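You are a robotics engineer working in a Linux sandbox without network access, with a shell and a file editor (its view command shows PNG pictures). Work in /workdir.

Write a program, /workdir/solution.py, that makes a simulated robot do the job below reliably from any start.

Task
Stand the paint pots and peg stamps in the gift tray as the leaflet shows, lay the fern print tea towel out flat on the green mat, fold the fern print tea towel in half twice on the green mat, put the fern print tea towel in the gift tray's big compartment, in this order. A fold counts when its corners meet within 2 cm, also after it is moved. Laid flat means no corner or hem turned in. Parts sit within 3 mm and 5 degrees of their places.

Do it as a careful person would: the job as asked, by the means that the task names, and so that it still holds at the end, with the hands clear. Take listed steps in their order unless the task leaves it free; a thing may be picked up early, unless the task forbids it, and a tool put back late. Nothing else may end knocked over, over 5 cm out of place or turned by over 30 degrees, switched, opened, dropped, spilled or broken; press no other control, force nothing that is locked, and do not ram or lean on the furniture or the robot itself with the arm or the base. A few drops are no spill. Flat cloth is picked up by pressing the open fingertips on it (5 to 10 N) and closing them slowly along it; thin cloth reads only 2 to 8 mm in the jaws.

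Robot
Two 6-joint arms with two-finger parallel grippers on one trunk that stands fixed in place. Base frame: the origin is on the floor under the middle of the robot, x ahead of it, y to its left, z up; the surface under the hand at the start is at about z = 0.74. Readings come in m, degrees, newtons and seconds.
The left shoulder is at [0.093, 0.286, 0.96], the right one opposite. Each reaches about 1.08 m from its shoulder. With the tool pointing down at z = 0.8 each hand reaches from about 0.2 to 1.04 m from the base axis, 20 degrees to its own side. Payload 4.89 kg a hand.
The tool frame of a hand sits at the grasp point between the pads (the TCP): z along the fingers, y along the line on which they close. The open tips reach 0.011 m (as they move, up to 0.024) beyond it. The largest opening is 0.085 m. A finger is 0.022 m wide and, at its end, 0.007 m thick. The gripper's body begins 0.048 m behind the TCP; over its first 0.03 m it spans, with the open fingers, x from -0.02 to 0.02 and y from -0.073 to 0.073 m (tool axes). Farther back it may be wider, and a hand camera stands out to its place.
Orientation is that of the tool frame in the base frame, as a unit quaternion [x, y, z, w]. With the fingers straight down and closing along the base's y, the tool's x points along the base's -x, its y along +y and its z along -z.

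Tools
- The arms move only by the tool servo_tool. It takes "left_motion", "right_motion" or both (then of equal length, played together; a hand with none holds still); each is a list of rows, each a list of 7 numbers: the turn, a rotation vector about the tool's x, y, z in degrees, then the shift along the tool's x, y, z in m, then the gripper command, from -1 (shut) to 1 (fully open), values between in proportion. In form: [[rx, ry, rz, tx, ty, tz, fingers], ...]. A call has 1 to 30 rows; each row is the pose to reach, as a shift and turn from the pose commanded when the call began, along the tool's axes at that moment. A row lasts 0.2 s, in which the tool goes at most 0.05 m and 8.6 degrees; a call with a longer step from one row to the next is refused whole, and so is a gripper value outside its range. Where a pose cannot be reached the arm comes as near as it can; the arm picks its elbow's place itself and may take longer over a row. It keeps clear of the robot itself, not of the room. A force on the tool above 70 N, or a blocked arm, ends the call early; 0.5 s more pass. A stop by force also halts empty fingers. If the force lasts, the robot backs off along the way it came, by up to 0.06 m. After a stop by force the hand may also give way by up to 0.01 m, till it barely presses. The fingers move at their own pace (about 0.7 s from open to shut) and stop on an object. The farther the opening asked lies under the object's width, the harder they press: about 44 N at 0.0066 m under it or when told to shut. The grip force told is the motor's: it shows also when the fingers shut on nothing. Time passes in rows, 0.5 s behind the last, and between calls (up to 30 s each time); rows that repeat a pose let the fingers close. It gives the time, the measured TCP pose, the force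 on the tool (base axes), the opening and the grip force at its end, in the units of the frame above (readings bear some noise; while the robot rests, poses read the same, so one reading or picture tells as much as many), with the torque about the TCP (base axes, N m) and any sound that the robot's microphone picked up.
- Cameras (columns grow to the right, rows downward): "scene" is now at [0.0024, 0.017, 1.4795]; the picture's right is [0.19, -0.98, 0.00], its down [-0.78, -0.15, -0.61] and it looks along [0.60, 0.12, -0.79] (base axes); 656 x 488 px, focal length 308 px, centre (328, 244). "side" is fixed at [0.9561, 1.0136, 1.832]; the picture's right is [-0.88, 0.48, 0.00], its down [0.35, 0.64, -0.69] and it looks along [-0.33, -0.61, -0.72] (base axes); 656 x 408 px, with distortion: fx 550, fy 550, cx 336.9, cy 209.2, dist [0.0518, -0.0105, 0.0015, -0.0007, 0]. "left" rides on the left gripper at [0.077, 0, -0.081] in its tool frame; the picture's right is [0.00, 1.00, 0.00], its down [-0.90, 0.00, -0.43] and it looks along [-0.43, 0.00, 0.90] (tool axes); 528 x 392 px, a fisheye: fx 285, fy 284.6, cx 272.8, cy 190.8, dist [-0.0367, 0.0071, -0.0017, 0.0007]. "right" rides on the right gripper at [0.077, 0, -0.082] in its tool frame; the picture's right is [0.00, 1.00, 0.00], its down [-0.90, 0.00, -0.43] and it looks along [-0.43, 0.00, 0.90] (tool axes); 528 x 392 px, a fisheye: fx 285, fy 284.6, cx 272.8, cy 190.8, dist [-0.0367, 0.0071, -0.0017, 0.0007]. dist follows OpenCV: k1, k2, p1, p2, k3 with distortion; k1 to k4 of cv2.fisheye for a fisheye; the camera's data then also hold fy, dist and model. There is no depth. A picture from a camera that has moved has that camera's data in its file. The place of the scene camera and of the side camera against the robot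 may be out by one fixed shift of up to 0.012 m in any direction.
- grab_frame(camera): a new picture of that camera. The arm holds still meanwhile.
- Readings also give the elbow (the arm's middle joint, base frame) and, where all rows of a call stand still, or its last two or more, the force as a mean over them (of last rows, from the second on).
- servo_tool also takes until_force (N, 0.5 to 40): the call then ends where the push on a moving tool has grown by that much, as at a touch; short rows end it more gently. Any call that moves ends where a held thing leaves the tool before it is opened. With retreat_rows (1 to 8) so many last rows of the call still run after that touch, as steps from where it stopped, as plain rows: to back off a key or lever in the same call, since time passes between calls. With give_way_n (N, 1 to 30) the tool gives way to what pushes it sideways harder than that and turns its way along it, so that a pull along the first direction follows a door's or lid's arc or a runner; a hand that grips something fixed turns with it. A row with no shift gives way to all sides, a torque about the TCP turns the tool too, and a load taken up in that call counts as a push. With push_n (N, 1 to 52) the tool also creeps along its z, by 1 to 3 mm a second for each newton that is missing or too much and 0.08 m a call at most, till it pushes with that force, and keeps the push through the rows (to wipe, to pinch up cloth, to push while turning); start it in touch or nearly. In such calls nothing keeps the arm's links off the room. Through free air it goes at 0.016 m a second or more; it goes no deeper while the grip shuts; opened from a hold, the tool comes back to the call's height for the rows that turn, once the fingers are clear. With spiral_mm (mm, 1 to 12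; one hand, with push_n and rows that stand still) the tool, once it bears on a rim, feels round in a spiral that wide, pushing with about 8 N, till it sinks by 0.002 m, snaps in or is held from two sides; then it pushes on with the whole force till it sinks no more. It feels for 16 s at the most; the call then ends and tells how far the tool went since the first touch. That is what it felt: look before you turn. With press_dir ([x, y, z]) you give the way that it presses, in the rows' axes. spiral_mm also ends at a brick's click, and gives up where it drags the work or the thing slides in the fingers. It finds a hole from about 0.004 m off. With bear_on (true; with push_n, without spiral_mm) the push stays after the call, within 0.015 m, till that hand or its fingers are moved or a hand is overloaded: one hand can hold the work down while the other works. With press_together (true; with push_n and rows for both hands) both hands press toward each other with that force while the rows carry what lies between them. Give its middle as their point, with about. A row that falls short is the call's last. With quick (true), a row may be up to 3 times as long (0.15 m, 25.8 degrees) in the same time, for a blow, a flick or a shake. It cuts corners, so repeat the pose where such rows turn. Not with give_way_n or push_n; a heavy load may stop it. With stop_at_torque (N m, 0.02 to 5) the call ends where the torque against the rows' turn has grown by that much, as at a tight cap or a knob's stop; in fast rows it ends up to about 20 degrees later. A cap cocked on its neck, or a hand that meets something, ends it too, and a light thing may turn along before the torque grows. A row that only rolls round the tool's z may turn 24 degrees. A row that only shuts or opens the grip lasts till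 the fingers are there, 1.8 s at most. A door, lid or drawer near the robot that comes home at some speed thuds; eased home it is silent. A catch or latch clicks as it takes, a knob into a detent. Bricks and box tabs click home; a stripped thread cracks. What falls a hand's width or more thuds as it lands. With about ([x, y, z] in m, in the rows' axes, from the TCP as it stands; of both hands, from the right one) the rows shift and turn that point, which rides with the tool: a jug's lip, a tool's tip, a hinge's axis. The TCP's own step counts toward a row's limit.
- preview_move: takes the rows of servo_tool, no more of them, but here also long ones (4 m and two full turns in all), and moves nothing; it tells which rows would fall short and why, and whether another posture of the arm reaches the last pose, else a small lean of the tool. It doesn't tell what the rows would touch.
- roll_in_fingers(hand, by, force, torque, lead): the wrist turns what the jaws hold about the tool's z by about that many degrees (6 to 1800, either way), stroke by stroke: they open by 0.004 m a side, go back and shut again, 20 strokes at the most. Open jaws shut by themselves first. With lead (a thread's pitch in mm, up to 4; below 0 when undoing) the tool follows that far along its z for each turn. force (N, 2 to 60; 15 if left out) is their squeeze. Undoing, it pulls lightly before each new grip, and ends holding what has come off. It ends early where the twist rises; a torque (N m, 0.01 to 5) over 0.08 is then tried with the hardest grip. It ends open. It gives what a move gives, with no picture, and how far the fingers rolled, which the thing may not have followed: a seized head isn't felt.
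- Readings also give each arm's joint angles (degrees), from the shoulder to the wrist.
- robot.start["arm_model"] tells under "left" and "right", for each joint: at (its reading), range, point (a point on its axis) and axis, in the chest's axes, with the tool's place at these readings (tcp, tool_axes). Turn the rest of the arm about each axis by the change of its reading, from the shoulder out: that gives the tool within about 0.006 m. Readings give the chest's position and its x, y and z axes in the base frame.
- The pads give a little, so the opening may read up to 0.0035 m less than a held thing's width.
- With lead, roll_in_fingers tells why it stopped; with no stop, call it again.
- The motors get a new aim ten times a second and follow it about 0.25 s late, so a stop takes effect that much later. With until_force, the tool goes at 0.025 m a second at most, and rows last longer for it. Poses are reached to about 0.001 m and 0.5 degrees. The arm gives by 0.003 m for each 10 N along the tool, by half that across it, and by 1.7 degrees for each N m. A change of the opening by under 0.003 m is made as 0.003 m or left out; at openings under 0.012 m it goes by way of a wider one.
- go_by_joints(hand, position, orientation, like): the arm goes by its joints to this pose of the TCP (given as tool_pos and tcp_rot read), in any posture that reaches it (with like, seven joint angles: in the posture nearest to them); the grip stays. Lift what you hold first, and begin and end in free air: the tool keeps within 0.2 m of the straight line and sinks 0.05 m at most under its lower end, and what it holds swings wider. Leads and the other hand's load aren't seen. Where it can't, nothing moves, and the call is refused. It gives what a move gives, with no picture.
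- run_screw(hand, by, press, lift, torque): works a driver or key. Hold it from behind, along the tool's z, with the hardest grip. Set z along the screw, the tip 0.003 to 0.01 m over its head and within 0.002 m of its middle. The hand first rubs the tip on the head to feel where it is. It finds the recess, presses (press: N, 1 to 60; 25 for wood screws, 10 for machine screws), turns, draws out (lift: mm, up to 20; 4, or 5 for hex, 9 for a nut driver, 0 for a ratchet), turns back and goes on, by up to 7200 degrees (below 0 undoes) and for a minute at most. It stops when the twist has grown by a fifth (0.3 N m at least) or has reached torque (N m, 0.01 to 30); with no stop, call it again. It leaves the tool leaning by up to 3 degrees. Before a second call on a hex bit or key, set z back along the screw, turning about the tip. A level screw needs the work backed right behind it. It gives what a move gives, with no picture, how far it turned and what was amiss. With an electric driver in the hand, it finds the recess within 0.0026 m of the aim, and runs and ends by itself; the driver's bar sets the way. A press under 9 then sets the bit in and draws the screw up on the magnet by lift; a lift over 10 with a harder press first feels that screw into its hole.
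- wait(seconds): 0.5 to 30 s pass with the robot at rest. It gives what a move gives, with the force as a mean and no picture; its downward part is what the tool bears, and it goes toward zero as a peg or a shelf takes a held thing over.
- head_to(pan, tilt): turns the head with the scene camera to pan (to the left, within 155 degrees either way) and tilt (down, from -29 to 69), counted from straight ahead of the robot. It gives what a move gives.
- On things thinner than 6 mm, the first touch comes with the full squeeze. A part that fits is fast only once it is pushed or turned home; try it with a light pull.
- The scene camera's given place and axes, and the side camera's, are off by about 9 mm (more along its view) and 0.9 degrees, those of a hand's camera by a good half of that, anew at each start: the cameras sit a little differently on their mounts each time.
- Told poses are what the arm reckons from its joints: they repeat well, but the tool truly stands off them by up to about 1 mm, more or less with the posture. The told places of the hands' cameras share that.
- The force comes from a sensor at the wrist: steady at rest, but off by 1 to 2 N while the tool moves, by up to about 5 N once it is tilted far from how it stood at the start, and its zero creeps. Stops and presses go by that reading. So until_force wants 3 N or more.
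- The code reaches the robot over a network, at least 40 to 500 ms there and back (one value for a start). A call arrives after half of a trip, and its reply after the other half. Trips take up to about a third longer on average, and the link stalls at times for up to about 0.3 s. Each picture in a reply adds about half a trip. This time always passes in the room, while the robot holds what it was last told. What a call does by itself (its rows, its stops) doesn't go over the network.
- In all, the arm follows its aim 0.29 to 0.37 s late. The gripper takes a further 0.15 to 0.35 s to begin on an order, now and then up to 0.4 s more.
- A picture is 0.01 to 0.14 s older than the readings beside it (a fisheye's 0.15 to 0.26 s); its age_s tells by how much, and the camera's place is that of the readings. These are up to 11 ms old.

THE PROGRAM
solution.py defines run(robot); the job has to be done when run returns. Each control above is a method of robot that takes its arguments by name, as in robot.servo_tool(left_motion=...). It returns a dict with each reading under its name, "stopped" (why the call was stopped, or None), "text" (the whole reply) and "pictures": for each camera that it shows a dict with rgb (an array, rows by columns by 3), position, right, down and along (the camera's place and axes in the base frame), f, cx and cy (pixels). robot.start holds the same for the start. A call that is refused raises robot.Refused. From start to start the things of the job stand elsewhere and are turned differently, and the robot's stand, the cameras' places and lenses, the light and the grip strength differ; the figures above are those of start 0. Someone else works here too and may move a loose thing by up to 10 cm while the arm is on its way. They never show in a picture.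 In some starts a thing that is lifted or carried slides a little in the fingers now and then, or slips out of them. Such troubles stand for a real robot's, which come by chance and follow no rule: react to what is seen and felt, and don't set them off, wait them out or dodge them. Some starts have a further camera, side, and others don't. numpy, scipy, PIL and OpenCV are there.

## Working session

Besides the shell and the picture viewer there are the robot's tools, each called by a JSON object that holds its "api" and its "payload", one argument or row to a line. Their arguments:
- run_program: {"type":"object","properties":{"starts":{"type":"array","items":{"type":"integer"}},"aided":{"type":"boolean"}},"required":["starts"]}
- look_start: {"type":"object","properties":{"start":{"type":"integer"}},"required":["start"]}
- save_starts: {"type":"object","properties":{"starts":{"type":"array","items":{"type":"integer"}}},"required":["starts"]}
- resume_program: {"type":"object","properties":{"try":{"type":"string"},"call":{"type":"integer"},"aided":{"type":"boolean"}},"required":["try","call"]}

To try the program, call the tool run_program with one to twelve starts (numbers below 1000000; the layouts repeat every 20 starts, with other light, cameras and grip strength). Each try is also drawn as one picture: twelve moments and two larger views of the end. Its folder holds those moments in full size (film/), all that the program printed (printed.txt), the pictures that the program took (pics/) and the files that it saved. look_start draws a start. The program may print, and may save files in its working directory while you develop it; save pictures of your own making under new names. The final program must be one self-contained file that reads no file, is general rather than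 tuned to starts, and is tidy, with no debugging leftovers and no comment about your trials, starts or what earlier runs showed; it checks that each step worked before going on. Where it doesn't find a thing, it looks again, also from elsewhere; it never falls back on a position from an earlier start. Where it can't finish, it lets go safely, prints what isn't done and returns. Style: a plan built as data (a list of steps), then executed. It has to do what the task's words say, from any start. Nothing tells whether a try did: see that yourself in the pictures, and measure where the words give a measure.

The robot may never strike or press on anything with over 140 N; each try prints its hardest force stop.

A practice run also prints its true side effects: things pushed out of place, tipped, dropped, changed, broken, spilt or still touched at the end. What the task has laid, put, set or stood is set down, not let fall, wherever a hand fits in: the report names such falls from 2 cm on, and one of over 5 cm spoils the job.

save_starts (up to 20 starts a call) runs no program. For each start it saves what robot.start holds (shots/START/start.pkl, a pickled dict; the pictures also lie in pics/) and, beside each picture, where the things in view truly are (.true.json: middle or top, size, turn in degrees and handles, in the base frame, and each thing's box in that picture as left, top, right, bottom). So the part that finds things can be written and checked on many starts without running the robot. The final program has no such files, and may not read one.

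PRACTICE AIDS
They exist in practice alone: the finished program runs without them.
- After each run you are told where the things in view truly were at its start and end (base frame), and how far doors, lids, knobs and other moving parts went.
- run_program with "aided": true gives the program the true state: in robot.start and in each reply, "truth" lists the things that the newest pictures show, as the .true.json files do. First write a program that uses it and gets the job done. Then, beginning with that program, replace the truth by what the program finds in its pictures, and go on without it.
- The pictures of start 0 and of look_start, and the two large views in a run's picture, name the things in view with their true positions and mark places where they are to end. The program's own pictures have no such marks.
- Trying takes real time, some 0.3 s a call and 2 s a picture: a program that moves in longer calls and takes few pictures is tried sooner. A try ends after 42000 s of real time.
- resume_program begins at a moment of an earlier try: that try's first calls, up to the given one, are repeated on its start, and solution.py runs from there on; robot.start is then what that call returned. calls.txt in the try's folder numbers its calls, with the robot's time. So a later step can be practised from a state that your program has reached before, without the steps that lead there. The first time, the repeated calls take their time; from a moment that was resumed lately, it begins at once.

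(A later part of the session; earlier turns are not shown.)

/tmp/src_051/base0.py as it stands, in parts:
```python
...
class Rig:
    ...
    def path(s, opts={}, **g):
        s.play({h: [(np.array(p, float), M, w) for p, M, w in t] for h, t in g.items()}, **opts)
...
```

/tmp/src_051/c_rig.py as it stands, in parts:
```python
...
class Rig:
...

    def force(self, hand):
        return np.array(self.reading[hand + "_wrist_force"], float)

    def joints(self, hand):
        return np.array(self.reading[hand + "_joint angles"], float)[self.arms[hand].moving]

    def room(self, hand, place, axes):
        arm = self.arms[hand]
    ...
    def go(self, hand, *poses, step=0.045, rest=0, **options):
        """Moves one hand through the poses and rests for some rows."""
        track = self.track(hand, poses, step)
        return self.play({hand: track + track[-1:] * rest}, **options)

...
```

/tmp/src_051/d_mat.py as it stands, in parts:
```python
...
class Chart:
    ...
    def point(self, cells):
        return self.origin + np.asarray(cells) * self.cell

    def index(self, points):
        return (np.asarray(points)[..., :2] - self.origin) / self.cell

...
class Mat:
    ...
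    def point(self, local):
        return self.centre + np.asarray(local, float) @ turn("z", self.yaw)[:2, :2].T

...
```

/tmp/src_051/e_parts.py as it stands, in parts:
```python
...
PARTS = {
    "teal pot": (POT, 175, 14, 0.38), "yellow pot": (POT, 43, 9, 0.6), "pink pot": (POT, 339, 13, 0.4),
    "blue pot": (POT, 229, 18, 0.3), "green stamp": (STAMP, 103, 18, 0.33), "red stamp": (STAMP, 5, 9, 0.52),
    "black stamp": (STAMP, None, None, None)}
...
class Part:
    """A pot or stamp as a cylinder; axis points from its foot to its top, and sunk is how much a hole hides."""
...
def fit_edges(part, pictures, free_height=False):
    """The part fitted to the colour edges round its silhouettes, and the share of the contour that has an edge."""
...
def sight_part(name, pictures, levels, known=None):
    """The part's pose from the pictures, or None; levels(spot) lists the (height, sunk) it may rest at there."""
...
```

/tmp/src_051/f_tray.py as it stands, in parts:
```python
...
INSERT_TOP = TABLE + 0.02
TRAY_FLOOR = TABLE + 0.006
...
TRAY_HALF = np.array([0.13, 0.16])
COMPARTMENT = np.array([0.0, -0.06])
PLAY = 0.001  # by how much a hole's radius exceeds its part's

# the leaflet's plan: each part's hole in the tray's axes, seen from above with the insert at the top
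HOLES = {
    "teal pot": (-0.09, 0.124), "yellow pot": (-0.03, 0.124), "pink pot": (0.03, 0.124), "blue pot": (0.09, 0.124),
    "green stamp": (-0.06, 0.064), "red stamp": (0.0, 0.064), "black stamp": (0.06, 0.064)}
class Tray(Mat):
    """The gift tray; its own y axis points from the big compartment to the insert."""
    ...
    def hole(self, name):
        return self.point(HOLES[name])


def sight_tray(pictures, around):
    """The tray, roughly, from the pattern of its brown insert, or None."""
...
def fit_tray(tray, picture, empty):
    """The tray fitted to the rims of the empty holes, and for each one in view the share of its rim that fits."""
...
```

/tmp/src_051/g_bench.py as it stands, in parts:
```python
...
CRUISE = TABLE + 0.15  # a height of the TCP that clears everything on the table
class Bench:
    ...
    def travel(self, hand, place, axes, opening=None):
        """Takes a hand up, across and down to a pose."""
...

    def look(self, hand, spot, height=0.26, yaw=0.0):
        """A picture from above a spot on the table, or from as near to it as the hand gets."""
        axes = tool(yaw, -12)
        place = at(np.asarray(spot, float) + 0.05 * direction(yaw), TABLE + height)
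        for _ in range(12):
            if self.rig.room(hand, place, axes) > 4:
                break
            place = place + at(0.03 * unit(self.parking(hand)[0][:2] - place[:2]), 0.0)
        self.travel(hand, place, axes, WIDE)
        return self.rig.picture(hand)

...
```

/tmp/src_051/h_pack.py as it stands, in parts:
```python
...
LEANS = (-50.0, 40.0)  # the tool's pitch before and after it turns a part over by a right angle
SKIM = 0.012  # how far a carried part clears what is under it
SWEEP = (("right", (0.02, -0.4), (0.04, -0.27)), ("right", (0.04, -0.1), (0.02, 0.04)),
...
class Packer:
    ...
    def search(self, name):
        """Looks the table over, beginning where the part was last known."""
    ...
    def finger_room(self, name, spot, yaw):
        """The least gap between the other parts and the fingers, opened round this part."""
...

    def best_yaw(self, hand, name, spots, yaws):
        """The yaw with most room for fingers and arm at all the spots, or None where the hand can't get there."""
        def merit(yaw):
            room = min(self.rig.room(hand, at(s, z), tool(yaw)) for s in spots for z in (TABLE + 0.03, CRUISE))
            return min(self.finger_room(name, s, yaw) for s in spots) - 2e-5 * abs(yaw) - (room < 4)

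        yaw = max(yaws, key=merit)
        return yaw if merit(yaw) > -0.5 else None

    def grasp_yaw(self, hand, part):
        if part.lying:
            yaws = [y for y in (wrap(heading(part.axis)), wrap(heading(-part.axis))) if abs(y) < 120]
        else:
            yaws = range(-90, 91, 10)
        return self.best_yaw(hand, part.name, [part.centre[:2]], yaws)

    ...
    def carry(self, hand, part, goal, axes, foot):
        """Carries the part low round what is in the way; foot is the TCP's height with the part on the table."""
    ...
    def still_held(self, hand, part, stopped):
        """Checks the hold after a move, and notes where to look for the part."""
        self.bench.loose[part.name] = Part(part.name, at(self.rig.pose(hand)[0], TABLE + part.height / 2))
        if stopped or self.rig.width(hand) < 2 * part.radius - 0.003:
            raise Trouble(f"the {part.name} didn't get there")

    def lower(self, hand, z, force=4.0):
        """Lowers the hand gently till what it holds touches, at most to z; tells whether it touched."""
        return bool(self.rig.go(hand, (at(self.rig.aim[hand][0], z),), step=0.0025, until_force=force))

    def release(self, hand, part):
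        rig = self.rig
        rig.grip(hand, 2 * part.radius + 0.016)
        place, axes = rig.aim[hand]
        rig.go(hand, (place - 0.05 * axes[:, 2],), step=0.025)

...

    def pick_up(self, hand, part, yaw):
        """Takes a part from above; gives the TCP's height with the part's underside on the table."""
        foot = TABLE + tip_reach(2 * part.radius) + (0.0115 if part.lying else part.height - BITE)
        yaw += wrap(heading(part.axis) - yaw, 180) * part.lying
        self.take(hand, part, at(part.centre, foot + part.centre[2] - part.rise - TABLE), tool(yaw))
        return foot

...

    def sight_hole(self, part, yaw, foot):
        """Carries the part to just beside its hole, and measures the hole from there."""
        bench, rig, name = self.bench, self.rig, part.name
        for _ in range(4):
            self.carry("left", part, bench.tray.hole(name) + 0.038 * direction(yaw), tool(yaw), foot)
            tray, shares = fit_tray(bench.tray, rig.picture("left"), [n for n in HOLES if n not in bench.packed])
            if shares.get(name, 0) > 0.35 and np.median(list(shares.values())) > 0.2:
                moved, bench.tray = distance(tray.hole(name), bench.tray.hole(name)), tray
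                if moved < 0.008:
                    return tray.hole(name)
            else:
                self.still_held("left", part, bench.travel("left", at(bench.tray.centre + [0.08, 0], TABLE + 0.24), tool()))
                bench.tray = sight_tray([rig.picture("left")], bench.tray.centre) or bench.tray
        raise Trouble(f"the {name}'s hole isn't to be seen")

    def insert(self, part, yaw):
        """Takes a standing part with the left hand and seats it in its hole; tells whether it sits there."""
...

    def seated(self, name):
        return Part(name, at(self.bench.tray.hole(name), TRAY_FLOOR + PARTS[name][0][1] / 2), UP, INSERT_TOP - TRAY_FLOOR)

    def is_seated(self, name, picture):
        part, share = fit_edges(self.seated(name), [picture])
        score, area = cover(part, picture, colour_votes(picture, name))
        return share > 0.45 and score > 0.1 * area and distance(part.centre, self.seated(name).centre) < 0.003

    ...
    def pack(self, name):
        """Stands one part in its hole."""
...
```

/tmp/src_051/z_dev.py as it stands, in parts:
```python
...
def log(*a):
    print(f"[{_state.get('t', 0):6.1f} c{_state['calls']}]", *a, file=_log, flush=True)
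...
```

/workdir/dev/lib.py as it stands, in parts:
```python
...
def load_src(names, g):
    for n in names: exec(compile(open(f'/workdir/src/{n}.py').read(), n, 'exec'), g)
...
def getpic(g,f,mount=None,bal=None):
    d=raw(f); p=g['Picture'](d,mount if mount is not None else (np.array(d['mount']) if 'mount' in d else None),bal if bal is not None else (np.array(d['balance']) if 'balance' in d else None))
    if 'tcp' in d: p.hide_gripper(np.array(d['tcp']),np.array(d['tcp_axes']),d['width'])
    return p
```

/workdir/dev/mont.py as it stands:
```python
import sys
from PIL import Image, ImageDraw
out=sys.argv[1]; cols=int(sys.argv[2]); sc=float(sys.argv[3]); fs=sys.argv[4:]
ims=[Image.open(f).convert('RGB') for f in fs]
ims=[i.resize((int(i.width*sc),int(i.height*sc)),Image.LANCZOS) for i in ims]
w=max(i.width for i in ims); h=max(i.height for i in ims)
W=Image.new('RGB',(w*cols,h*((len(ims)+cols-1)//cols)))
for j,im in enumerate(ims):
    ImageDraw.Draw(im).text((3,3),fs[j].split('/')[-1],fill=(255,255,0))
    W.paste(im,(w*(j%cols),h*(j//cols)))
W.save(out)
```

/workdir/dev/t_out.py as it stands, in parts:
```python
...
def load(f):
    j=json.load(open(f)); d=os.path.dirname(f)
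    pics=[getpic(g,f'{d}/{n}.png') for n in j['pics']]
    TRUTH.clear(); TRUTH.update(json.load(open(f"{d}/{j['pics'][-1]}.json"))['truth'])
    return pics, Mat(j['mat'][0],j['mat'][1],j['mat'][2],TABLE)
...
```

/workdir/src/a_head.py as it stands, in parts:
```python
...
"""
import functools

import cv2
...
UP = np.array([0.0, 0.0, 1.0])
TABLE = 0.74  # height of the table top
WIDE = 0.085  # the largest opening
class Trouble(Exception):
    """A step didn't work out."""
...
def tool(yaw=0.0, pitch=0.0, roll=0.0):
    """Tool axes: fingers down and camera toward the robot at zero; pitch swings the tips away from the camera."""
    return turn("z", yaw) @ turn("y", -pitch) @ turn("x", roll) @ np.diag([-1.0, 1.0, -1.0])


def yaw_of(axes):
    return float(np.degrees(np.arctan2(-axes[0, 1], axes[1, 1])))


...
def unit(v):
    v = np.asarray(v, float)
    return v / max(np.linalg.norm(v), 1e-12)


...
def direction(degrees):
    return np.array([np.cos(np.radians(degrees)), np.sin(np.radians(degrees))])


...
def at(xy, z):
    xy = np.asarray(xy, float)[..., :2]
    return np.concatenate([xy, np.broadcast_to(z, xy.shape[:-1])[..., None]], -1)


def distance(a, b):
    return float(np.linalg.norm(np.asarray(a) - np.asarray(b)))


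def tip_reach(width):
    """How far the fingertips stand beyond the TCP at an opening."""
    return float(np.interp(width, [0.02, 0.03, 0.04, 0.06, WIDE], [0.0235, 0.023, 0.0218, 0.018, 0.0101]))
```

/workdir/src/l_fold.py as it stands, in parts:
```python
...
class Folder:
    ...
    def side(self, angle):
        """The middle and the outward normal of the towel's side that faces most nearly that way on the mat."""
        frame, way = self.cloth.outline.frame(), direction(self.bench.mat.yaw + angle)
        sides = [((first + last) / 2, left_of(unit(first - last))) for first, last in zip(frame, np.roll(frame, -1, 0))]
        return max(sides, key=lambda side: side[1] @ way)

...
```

View /workdir/dev/m.png

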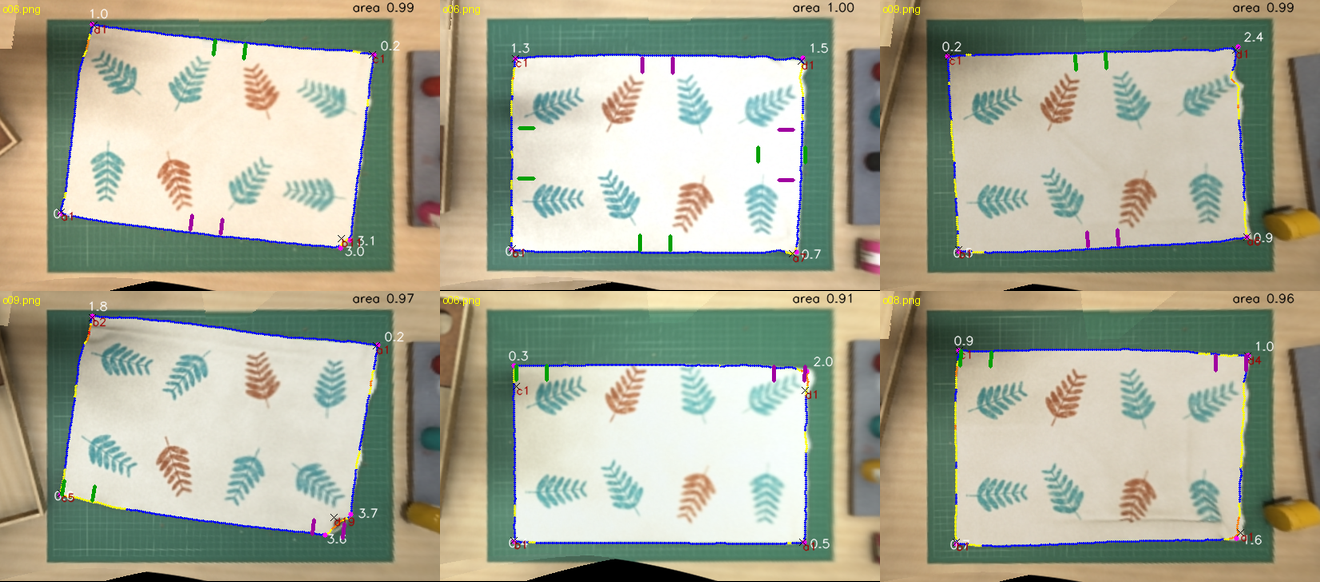

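```bash
cd /workdir && ls runs/052_start0/p*.png | tail -3; tail -4 runs/052_start0/log.txt | cut -c1-200; cat dev/lib.py; ls runs/016_start6/p*.png | tail -1; for r in 015_start3 015_start7 016_start10 016_start2; do ls runs/$r/film | tail -1; done; python dev/mont.py dev/m.png 3 0.85 $(ls runs/052_start0/p*.png | tail -1) $(ls runs/049_start0/p*.png | tail -1) $(ls runs/051_start0/p*.png | tail -1) $(ls runs/015_start3/p*.png | tail -1) $(ls runs/016_start10/p*.png | tail -1) $(ls runs/016_start9/p*.png | tail -1)
```

```text
runs/052_start0/p009_left.png
runs/052_start0/p010_left.png
runs/052_start0/p011_left.png
[ 428.0 c38]    shift [ 0.8 -1.5]
[ 431.7 c40]    stop: stopped in row 4 (left hand): touch  ([0.6086, 0.1314, 0.7719], [-1.1, -0.3, 0.5], 0.034)
[ 462.8 c54]    pic p011_left
[ 462.8 c54] STOWED ab 11 cd 7 bc 5 da 9 ac 15 bd 5 mid [5.4 0.2] z [1, 4, 3, 2] top 0.759
import sys, json, glob, pickle, time
sys.path.insert(0,'/workdir/dev')
from PIL import Image
def load_src(names, g):
    for n in names: exec(compile(open(f'/workdir/src/{n}.py').read(), n, 'exec'), g)
import numpy as np
def raw(f):
    c=json.load(open(f.replace('.png','.json'))); c['rgb']=np.array(Image.open(f).convert('RGB')); return c
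def getpic(g,f,mount=None,bal=None):
    d=raw(f); p=g['Picture'](d,mount if mount is not None else (np.array(d['mount']) if 'mount' in d else None),bal if bal is not None else (np.array(d['balance']) if 'balance' in d else None))
    if 'tcp' in d: p.hide_gripper(np.array(d['tcp']),np.array(d['tcp_axes']),d['width'])
    return p
runs/016_start6/p103_left.png
11_487s.png
11_336s.png
11_551s.png
11_404s.png
```

View /workdir/dev/m.png

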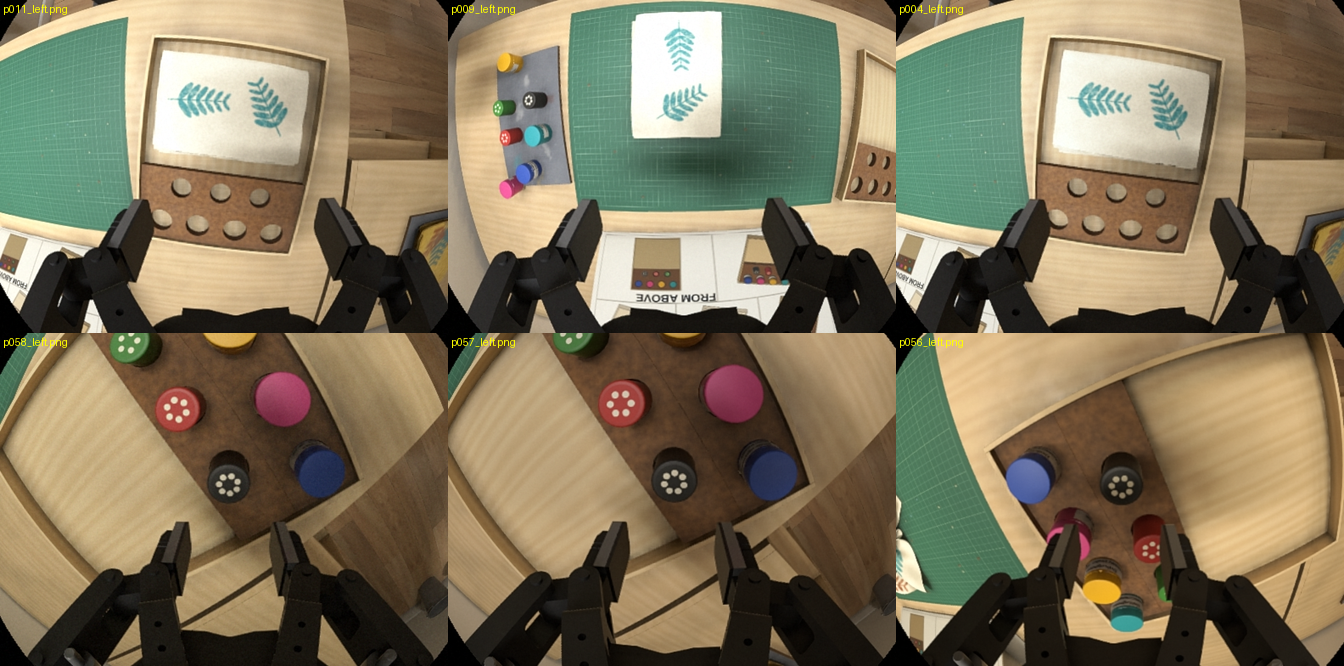

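```bash
cd /workdir && cat > dev/t_ins.py <<'E'
import sys,re,json,glob; sys.path.insert(0,'dev')
from lib import *
g={}; load_src(['a_head','b_camera','c_rig','d_mat','e_parts','f_tray'],g); globals().update(g)
np.set_printoptions(precision=1,suppress=True)
for d in sys.argv[1:]:
    L=open(d+'/log.txt').read().split('\n'); pic=None
    for i,l in enumerate(L):
        m=re.search(r'pic (p\d+_left)',l)
        if m: pic=m[1]
        m=re.search(r'\] insert \(<(\w+ \w+)',l)
        if m: name=m[1]
        m=re.search(r'sight_hole -> \[ *([-\d.]+) +([-\d.]+)',l)
        if m:
            est=np.array([float(m[1]),float(m[2])])/1000; j=json.load(open(f'{d}/{pic}.json')); T=j['truth']
            if not T: continue
            t=[v for n,v in T.items() if n.split()[0]==name.split()[0] and n.split()[-1]==name.split()[-1]][0]
            tray=Tray(T['gift tray']['centre'][:2],T['gift tray']['yaw']); A=np.array(j['tcp_axes'])[:2,:2]
            inhand=(np.array(t['centre'][:2])-j['tcp'][:2])@A*1000; he=(est-tray.hole(name))@A*1000
            p=getpic(g,f'{d}/{pic}.png'); tcp=np.array(j['tcp'])
            h=PARTS[name][0][1]; guess=Part(name,tcp+[0,0,-tip_reach(j['width'])+0.02-h/2])
            f,share=fit_edges(guess,[p]); seen=(f.centre[:2]-tcp[:2])@A*1000
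            sp='SPIRAL' if 'spiral' in ' '.join(L[i:i+4]) or sum('stop:' in x for x in L[i:i+4])>1 else ''
            print(d[5:],name[:3],'hand',inhand,'hole',he,'tot',inhand+he,'seen',seen,'%.2f'%share,'tot2',inhand+he-seen,'tilt',t['tilt'],sp)
E
python dev/t_ins.py runs/015_* runs/016_* | cut -c1-150
```

```text
015_start0 tea hand [0.5 0.5] hole [-0.2 -0.2] tot [0.3 0.3] seen [-0.1  0.1] 0.55 tot2 [0.4 0.3] tilt 0 
015_start0 yel hand [-1.2  0.2] hole [ 0.7 -0.4] tot [-0.6 -0.2] seen [-0.4  0.4] 0.59 tot2 [-0.1 -0.6] tilt 0 
015_start0 pin hand [-0.1  0.3] hole [ 0.9 -0.3] tot [ 0.7 -0. ] seen [0.2 0.5] 0.50 tot2 [ 0.5 -0.5] tilt 0 
015_start0 blu hand [ 0.1 -0.1] hole [ 1.3 -0.5] tot [ 1.4 -0.6] seen [0.8 0.1] 0.90 tot2 [ 0.6 -0.7] tilt 0 
015_start0 gre hand [-0.   0.3] hole [-0.2 -0.4] tot [-0.2 -0.1] seen [ 2.7 -0.5] 0.61 tot2 [-2.9  0.4] tilt 0 
015_start0 red hand [ 0.  -0.1] hole [ 0.2 -0.1] tot [ 0.2 -0.2] seen [0.9 0.1] 0.52 tot2 [-0.7 -0.3] tilt 1 
015_start0 bla hand [ 0.4 -0.3] hole [ 0.5 -0.4] tot [ 0.9 -0.7] seen [1.7 0.3] 0.48 tot2 [-0.7 -1. ] tilt 0 
015_start2 tea hand [-0.3 -0.1] hole [0.6 0.1] tot [ 0.3 -0. ] seen [-0.1  0.4] 0.53 tot2 [ 0.5 -0.4] tilt 0 
015_start2 yel hand [-1.3  0.4] hole [0.5 0.1] tot [-0.8  0.6] seen [-1.2  0.6] 0.52 tot2 [ 0.4 -0. ] tilt 0 
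015_start2 pin hand [-0.3  0. ] hole [0.6 0.2] tot [0.3 0.2] seen [-0.2  0.4] 0.84 tot2 [ 0.5 -0.1] tilt 0 
015_start2 blu hand [-1.1 -0.6] hole [0.5 0.8] tot [-0.6  0.2] seen [-0.4  0.4] 0.58 tot2 [-0.2 -0.2] tilt 0 
015_start2 gre hand [-0.1 -0.1] hole [0.5 0.3] tot [0.4 0.2] seen [0.2 0.5] 0.63 tot2 [ 0.2 -0.3] tilt 1 
015_start2 red hand [-1.1 -0.7] hole [-0.1  0.4] tot [-1.2 -0.3] seen [-0.9  0.8] 0.63 tot2 [-0.4 -1.1] tilt 0 SPIRAL
015_start3 tea hand [-1.4  0.3] hole [ 0.6 -1.3] tot [-0.8 -1. ] seen [-0.9  0.6] 0.93 tot2 [ 0.2 -1.6] tilt 0 
015_start3 yel hand [-1.4 -0.3] hole [ 1.2 -0.6] tot [-0.3 -0.9] seen [-0.4  0.6] 0.93 tot2 [ 0.1 -1.5] tilt 0 
015_start3 pin hand [-1.5 -0. ] hole [ 1.2 -0.5] tot [-0.2 -0.5] seen [1.4 0.9] 0.59 tot2 [-1.6 -1.4] tilt 0 
015_start3 blu hand [ 0.8 -0.6] hole [ 1.3 -0.5] tot [ 2.1 -1. ] seen [0.9 0.6] 0.89 tot2 [ 1.2 -1.6] tilt 0 SPIRAL
015_start3 blu hand [-0.8 -0.1] hole [1.  0.2] tot [0.1 0. ] seen [-0.7  0.6] 1.00 tot2 [ 0.9 -0.5] tilt 0 
015_start3 gre hand [-0.9  0.1] hole [0.6 0.1] tot [-0.3  0.2] seen [-0.6  0.6] 1.00 tot2 [ 0.3 -0.4] tilt 1 
015_start3 red hand [ 0.3 -0.4] hole [0.2 0.8] tot [0.5 0.3] seen [0.1 0.8] 0.89 tot2 [ 0.4 -0.5] tilt 0 
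015_start3 bla hand [-1.3 -0.6] hole [0.2 0.9] tot [-1.1  0.3] seen [-1.2  0.6] 0.89 tot2 [ 0.1 -0.3] tilt 0 
015_start5 tea hand [ 0.2 -0.7] hole [0.8 1.1] tot [1.  0.4] seen [0.1 0.7] 0.89 tot2 [ 0.9 -0.2] tilt 0 
015_start5 yel hand [ 0.3 -0.3] hole [-0.1  1.4] tot [0.2 1.1] seen [0.4 1.1] 0.90 tot2 [-0.2 -0. ] tilt 0 
015_start5 pin hand [-0.2  0.1] hole [-0.3  1.4] tot [-0.5  1.5] seen [-0.2  1.2] 0.93 tot2 [-0.2  0.3] tilt 0 
015_start5 blu hand [-0.8 -0.4] hole [-0.4  1.1] tot [-1.2  0.7] seen [-0.3  0.9] 0.87 tot2 [-0.8 -0.2] tilt 0 
015_start5 gre hand [-0.2  0.2] hole [0.5 0.9] tot [0.3 1.1] seen [-0.5  1.2] 0.58 tot2 [ 0.8 -0.1] tilt 0 
015_start5 red hand [-0.1  0.2] hole [-0.1  1.2] tot [-0.1  1.4] seen [0.3 0.9] 0.62 tot2 [-0.4  0.5] tilt 0 
015_start5 bla hand [-0.1 -0.3] hole [-0.5  0.9] tot [-0.6  0.7] seen [0.4 1.1] 0.63 tot2 [-1.  -0.4] tilt 0 
015_start7 tea hand [ 0.3 -0.3] hole [1.  0.2] tot [ 1.3 -0.1] seen [-0.3  0.2] 0.97 tot2 [ 1.6 -0.3] tilt 0 
015_start7 yel hand [-0.3  0.5] hole [0.7 0.3] tot [0.4 0.8] seen [-0.3  0.2] 1.00 tot2 [0.7 0.6] tilt 1 
015_start7 pin hand [ 0.1 -0.5] hole [0.7 0.5] tot [ 0.7 -0. ] seen [-0.4 -0. ] 1.00 tot2 [1.1 0. ] tilt 0 
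015_start7 blu hand [0.6 0.4] hole [0.3 0.5] tot [1.  0.8] seen [ 0.5 -0. ] 0.93 tot2 [0.4 0.9] tilt 0 
015_start7 gre hand [-1.  -0.7] hole [0.5 0.1] tot [-0.5 -0.6] seen [-0.9 -0.1] 0.96 tot2 [ 0.4 -0.5] tilt 1 
015_start7 red hand [ 0.  -0.2] hole [0.4 0.2] tot [0.4 0. ] seen [-0.4 -0.1] 1.00 tot2 [0.8 0.1] tilt 1 
015_start7 bla hand [0.6 0.1] hole [-0.4  0.1] tot [0.2 0.2] seen [0.3 0.1] 0.96 tot2 [-0.1  0.1] tilt 0 
015_start9 yel hand [-0.3  0.2] hole [ 0.2 -0. ] tot [-0.1  0.2] seen [-0.   1.3] 0.65 tot2 [-0.  -1.2] tilt 0 SPIRAL
015_start9 yel hand [-0.5  0.5] hole [0.  0.7] tot [-0.5  1.2] seen [-0.3  1.2] 0.61 tot2 [-0.2 -0. ] tilt 0 SPIRAL
015_start9 pin hand [-0.2  0.2] hole [-0.8  0.4] tot [-1.   0.6] seen [-0.5  1.4] 0.71 tot2 [-0.5 -0.7] tilt 0 
015_start9 blu hand [ 0.5 -0.3] hole [-0.8 -0.1] tot [-0.3 -0.4] seen [1.1 1.1] 0.73 tot2 [-1.4 -1.5] tilt 0 
015_start9 gre hand [-0.7  0.3] hole [-0.2  0.9] tot [-0.9  1.2] seen [0.4 1. ] 0.82 tot2 [-1.3  0.2] tilt 0 
015_start9 red hand [-0.9  0.2] hole [-0.7  0.6] tot [-1.5  0.8] seen [-0.2  0.7] 0.64 tot2 [-1.3  0.1] tilt 1 SPIRAL
015_start9 bla hand [ 0.5 -0.1] hole [-0.6  0.3] tot [-0.1  0.2] seen [ 1.4 -0.9] 0.00 tot2 [-1.6  1.2] tilt 1 SPIRAL
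016_start10 tea hand [-1.1 -0.6] hole [0.8 0.4] tot [-0.3 -0.2] seen [-0.6  0.4] 1.00 tot2 [ 0.3 -0.6] tilt 0 
016_start10 yel hand [-1.2 -0.9] hole [0.8 0.8] tot [-0.4 -0.1] seen [-0.3  0.3] 0.90 tot2 [-0.1 -0.5] tilt 0 
016_start10 pin hand [-0.4 -0.3] hole [0.8 1.2] tot [0.4 0.9] seen [-0.   1.1] 0.93 tot2 [ 0.5 -0.3] tilt 0 
016_start10 blu hand [ 0.7 -0. ] hole [0.6 1.1] tot [1.4 1.1] seen [0.3 0.6] 0.77 tot2 [1.  0.4] tilt 0 SPIRAL
016_start10 blu hand [-0.5 -0.2] hole [1.3 0.7] tot [0.8 0.5] seen [0.  0.6] 0.87 tot2 [ 0.7 -0.1] tilt 0 
016_start10 gre hand [-1.9 -0. ] hole [0.7 0.3] tot [-1.2  0.3] seen [-1.1  0.6] 0.96 tot2 [-0.1 -0.3] tilt 0 
016_start10 red hand [-1.3 -0.8] hole [0.5 0.8] tot [-0.9  0. ] seen [-0.9  0.3] 0.85 tot2 [ 0.1 -0.2] tilt 1 
016_start10 bla hand [-0.5 -0.4] hole [0.6 1.2] tot [0.2 0.9] seen [-1.1  0.7] 0.90 tot2 [1.3 0.2] tilt 0 
016_start2 tea hand [-0.6 -0.5] hole [1.1 0.3] tot [ 0.5 -0.2] seen [0.6 0.9] 0.65 tot2 [-0.1 -1.1] tilt 0 
016_start2 yel hand [-0.5  0.2] hole [0.7 0.7] tot [0.2 0.9] seen [-0.1  0.5] 0.90 tot2 [0.3 0.4] tilt 0 
016_start2 pin hand [-0.5 -0.4] hole [0.8 0.2] tot [ 0.3 -0.2] seen [0.2 0.2] 0.58 tot2 [ 0.1 -0.4] tilt 0 
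016_start2 blu hand [-1.8  0.5] hole [0.7 0.5] tot [-1.  1.] seen [-0.9  0.4] 0.61 tot2 [-0.1  0.6] tilt 0 
016_start2 gre hand [-2.1 -0.7] hole [0.8 0.2] tot [-1.3 -0.5] seen [-1.3  0.6] 0.63 tot2 [-0.  -1.2] tilt 0 SPIRAL
016_start2 red hand [-1.8  0. ] hole [0.2 0.5] tot [-1.7  0.5] seen [-1.  1.] 0.64 tot2 [-0.7 -0.5] tilt 0 SPIRAL
016_start2 bla hand [-0.8 -0.8] hole [-0.1  0.8] tot [-0.9  0. ] seen [-0.2  0.6] 0.74 tot2 [-0.7 -0.5] tilt 0 
016_start6 pin hand [ 0.2 -0.1] hole [0.1 0.5] tot [0.3 0.4] seen [-0.1  0.1] 0.50 tot2 [0.4 0.4] tilt 0 
016_start6 blu hand [0.1 0.1] hole [-0.3 -0.2] tot [-0.1 -0. ] seen [0.4 0.1] 0.87 tot2 [-0.5 -0.1] tilt 0 
016_start6 gre hand [-0.1  0.1] hole [0.5 0.3] tot [0.4 0.4] seen [-0.4  0.5] 0.70 tot2 [ 0.8 -0. ] tilt 0 
016_start6 red hand [0.2 0.1] hole [-0.2  0.2] tot [-0.1  0.3] seen [-0.7 -0.3] 0.89 tot2 [0.7 0.6] tilt 0 
016_start6 bla hand [-0.3 -0.1] hole [-0.2 -0. ] tot [-0.5 -0.1] seen [-0.7  0. ] 0.75 tot2 [ 0.2 -0.1] tilt 0 SPIRAL
016_start9 tea hand [ 0.  -0.1] hole [0.2 0.6] tot [0.2 0.5] seen [0.2 0.9] 0.60 tot2 [ 0.  -0.5] tilt 0 SPIRAL
016_start9 yel hand [-0.8  0.3] hole [-1.5  1.3] tot [-2.3  1.6] seen [-0.4  1.1] 0.50 tot2 [-1.9  0.5] tilt 0 SPIRAL
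016_start9 pin hand [0.2 0.3] hole [-1.4  0.7] tot [-1.2  1. ] seen [0.2 1.2] 0.77 tot2 [-1.4 -0.2] tilt 0 
016_start9 blu hand [-0.4  0.1] hole [-1.6  0.4] tot [-2.   0.5] seen [0.3 1.5] 0.53 tot2 [-2.3 -1. ] tilt 0 SPIRAL
016_start9 blu hand [ 0.3 -0.5] hole [-0.7  0.3] tot [-0.4 -0.2] seen [0.1 0.9] 0.84 tot2 [-0.5 -1.2] tilt 0 
016_start9 gre hand [-0.6 -0. ] hole [0.2 1.5] tot [-0.5  1.5] seen [1.1 1.1] 0.57 tot2 [-1.5  0.4] tilt 0 
016_start9 red hand [-1.2 -0.2] hole [-0.5  1. ] tot [-1.6  0.8] seen [-0.7  0.6] 0.68 tot2 [-0.9  0.2] tilt 1 
016_start9 bla hand [-0.5  0.2] hole [-0.4  0.7] tot [-0.8  0.9] seen [0.8 1.2] 0.72 tot2 [-1.6 -0.3] tilt 0 SPIRAL
016_start9 bla hand [-0.5 -0.3] hole [0.3 1.4] tot [-0.2  1.1] seen [0.1 0.8] 0.79 tot2 [-0.3  0.3] tilt 1 SPIRAL
```

```bash
cd /workdir && cp -r src /tmp/src_052 && python - <<'E'
import re
def sub(path, old, new):
    s=open(path).read(); assert s.count(old)==1, (path, old[:60], s.count(old)); open(path,'w').write(s.replace(old,new))

# ---- rig
sub('src/c_rig.py','''    def force(self, hand):
        return np.array(self.reading[hand + "_wrist_force"], float)
''','''    def torque(self, hand, lever):
        """The torque on the tool about a point that lies by lever from the TCP."""
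        return np.array(self.reading[hand + "_wrist_torque"]) - np.cross(lever, self.reading[hand + "_wrist_force"])
''')
sub('src/c_rig.py','''    def joints(self, hand):
        return np.array(self.reading[hand + "_joint angles"], float)[self.arms[hand].moving]

''','')
sub('src/a_head.py','import functools\n','import collections\nimport contextlib\nimport functools\n')

# ---- tray
sub('src/f_tray.py','COMPARTMENT = np.array([0.0, -0.06])\n','COMPARTMENT = np.array([0.0, -0.06])\nCOMPARTMENT_HALF = np.array([0.125, 0.095])\n')

# ---- packer
p='src/h_pack.py'
sub(p,'SKIM = 0.012 ','SIGHTING = 0.038  # how far beyond its hole a part is held while the hole is measured\nSKIM = 0.012 ')
sub(p,'''    def best_yaw(self, hand, name, spots, yaws):
        """The yaw with most room for fingers and arm at all the spots, or None where the hand can't get there."""
        def merit(yaw):
            room = min(self.rig.room(hand, at(s, z), tool(yaw)) for s in spots for z in (TABLE + 0.03, CRUISE))
            return min(self.finger_room(name, s, yaw) for s in spots) - 2e-5 * abs(yaw) - (room < 4)
''','''    def best_yaw(self, hand, name, spot, yaws, pitch=0.0, beyond=0.0):
        """The yaw with most room for fingers and arm at a spot, or None where the hand can't get there."""
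        def merit(yaw):
            places = at(spot, TABLE + 0.03), at(spot, CRUISE), at(spot + beyond * direction(yaw), CRUISE)
            room = min(self.rig.room(hand, place, tool(yaw, pitch)) for place in places)
            return self.finger_room(name, spot, yaw) - 2e-5 * abs(yaw) - (room < 4)
''')
sub(p,'return self.best_yaw(hand, part.name, [part.centre[:2]], yaws)','return self.best_yaw(hand, part.name, part.centre[:2], yaws)')
sub(p,'def pick_up(self, hand, part, yaw):','def pick_up(self, hand, part, yaw, pitch=0.0):')
sub(p,'foot + part.centre[2] - part.rise - TABLE), tool(yaw))','foot + part.centre[2] - part.rise - TABLE), tool(yaw, pitch))')
s=open(p).read()
a=s.index('    def sight_hole('); b=s.index('    def seated(')
s=s[:a]+'''    def sight_hole(self, part, axes, foot):
        """Carries the part to just beside its hole, and measures the hole from there."""
        bench, rig, name = self.bench, self.rig, part.name
        for _ in range(4):
            self.carry("left", part, bench.tray.hole(name) + SIGHTING * direction(yaw_of(axes)), axes, foot)
            tray, shares = fit_tray(bench.tray, rig.picture("left"), [n for n in HOLES if n not in bench.packed])
            if shares.get(name, 0) > 0.35 and np.median(list(shares.values())) > 0.2:
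                moved, bench.tray = distance(tray.hole(name), bench.tray.hole(name)), tray
                if moved < 0.008:
                    return tray.hole(name)
            else:
                bench.tray = sight_tray([bench.look("left", bench.tray.centre + [0.03, 0], 0.24, opening=None)], bench.tray.centre) or bench.tray
                self.still_held("left", part, None)
        raise Trouble(f"the {name}'s hole isn't to be seen")

    def seating(self, name, yaw):
        """The tool's yaw and pitch for seating a part: a far hole is reached only with the fingers leaning out."""
        for pitch in (0.0, 12.0, 24.0):
            best = self.best_yaw("left", name, self.bench.tray.hole(name), [yaw, *range(-90, 91, 15)], pitch, SIGHTING)
            if best is not None:
                return best, pitch
        raise Trouble(f"the {name}'s hole is out of reach")

    def feel_in(self, seat):
        """Lowers the part into its hole; where it meets the rim, the torque about its foot tells on which side."""
        rig, lever = self.rig, (TRAY_FLOOR - seat) * UP
        for _ in range(6):
            place, idle = rig.aim["left"][0], rig.torque("left", lever)
            self.lower("left", seat - 0.005)
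            height = rig.pose("left")[0][2]
            if height < seat + 0.006:
                return
            rig.go("left", (None,), rest=2, push_n=6)
            aside = 0.0012 * unit(np.cross(rig.torque("left", lever) - idle, UP))
            rig.go("left", (at(place, height + 0.005),), (at(place + aside, height + 0.005),), rest=2)
        self.lower("left", seat - 0.005)

    def insert(self, part, yaw):
        """Takes a standing part with the left hand and seats it in its hole; tells whether it sits there."""
        bench, rig, name = self.bench, self.rig, part.name
        last_yaw, pitch = self.seating(name, yaw)
        foot = self.pick_up("left", part, yaw, pitch)
        hole, seat = self.sight_hole(part, tool(last_yaw, pitch), foot), foot + TRAY_FLOOR - TABLE
        stopped = rig.go("left", (at(hole, rig.aim["left"][0][2]),), (at(hole, seat + 0.026),), step=0.02, rest=2)
        self.still_held("left", part, stopped)
        self.feel_in(seat)
        self.release("left", part)
        bench.loose[name] = self.seated(name)
        rig.go("left", (at(hole + 0.015 * direction(last_yaw), TRAY_FLOOR + part.height + 0.06),), rest=1)
        return self.is_seated(name, rig.picture("left"))

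'''+s[b:]
s=s.rstrip('\n')+'''

    def find_packed(self):
        """Finds the tray anew by the parts that stand in it, and gives their places."""
        bench = self.bench

        def levels(spot):
            return [(TRAY_FLOOR, INSERT_TOP - TRAY_FLOOR)] * (distance(spot, insert) < 0.22)

        def misfit(pose):
            return np.concatenate([Tray(pose[:2], np.degrees(pose[2])).hole(name) - spot for name, spot in spots.items()])

        insert = bench.tray.point([0, 0.095])
        for height, aside in ((0.18, 0.0), (0.26, -0.05), (0.26, 0.05)):
            picture = bench.look("left", insert + [0, aside], height)
            parts = [sight_part(name, [picture], levels, self.seated(name)) for name in bench.packed]
            spots = {part.name: part.centre[:2] for part in parts if part is not None and not part.lying}
            if len(spots) > 3:
                pose = least_squares(misfit, [*bench.tray.centre, np.radians(bench.tray.yaw)], loss="soft_l1", f_scale=0.001).x
                if np.median(np.abs(misfit(pose))) < 0.002:
                    bench.tray = Tray(pose[:2], np.degrees(pose[2]))
                    return spots
        raise Trouble("the parts in the tray aren't to be seen")

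    def review(self):
        """Makes sure that all parts sit in their holes, and sets right those that don't."""
        bench = self.bench
        spots = self.find_packed()
        for name in list(bench.packed):
            hole = bench.tray.hole(name)
            if (name not in spots or distance(spots[name], hole) > 0.003) and not self.is_seated(name, bench.look("left", hole, 0.13)):
                bench.packed.remove(name)
                bench.loose[name] = self.seated(name)
        for name in HOLES:
            if name not in bench.packed:
                self.pack(name)


'''
open(p,'w').write(s)
sub('src/g_bench.py','def look(self, hand, spot, height=0.26, yaw=0.0):','def look(self, hand, spot, height=0.26, opening=WIDE):')
sub('src/g_bench.py','''        axes = tool(yaw, -12)
        place = at(np.asarray(spot, float) + 0.05 * direction(yaw), TABLE + height)
''','''        place, axes = at(np.asarray(spot, float) + [0.05, 0.0], TABLE + height), tool(0, -12)
''')
sub('src/g_bench.py','self.travel(hand, place, axes, WIDE)\n','self.travel(hand, place, axes, opening)\n')
E
grep -n "\.force(\|\.joints(" src/[a-x]*.py src/z_*.py | head; grep -n "look(" src/[a-x]_*.py | cut -c1-140
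```

```text
src/g_bench.py:65:    def look(self, hand, spot, height=0.26, opening=WIDE):
src/h_pack.py:67:            if name in self.notice([bench.look(hand, bench.mat.point(spot)) for spot in spots]):
src/h_pack.py:74:            pictures.append(bench.look("left", bench.mat.point(spot), 0.34))
src/h_pack.py:190:        picture = bench.look("left", bench.mat.point([0.05, 0.04]), 0.34)
src/h_pack.py:261:                bench.tray = sight_tray([bench.look("left", bench.tray.centre + [0.03, 0], 0.24, opening=None)], bench.tra
src/h_pack.py:363:            picture = bench.look("left", insert + [0, aside], height)
src/h_pack.py:379:            if (name not in spots or distance(spots[name], hole) > 0.003) and not self.is_seated(name, bench.look("left", 
src/j_cloth.py:42:    def look(self):
src/k_spread.py:71:        holder, outline = next(iter(cloth.held), None), cloth.look()
src/l_fold.py:51:        if not is_neat(self.cloth.look()):
```

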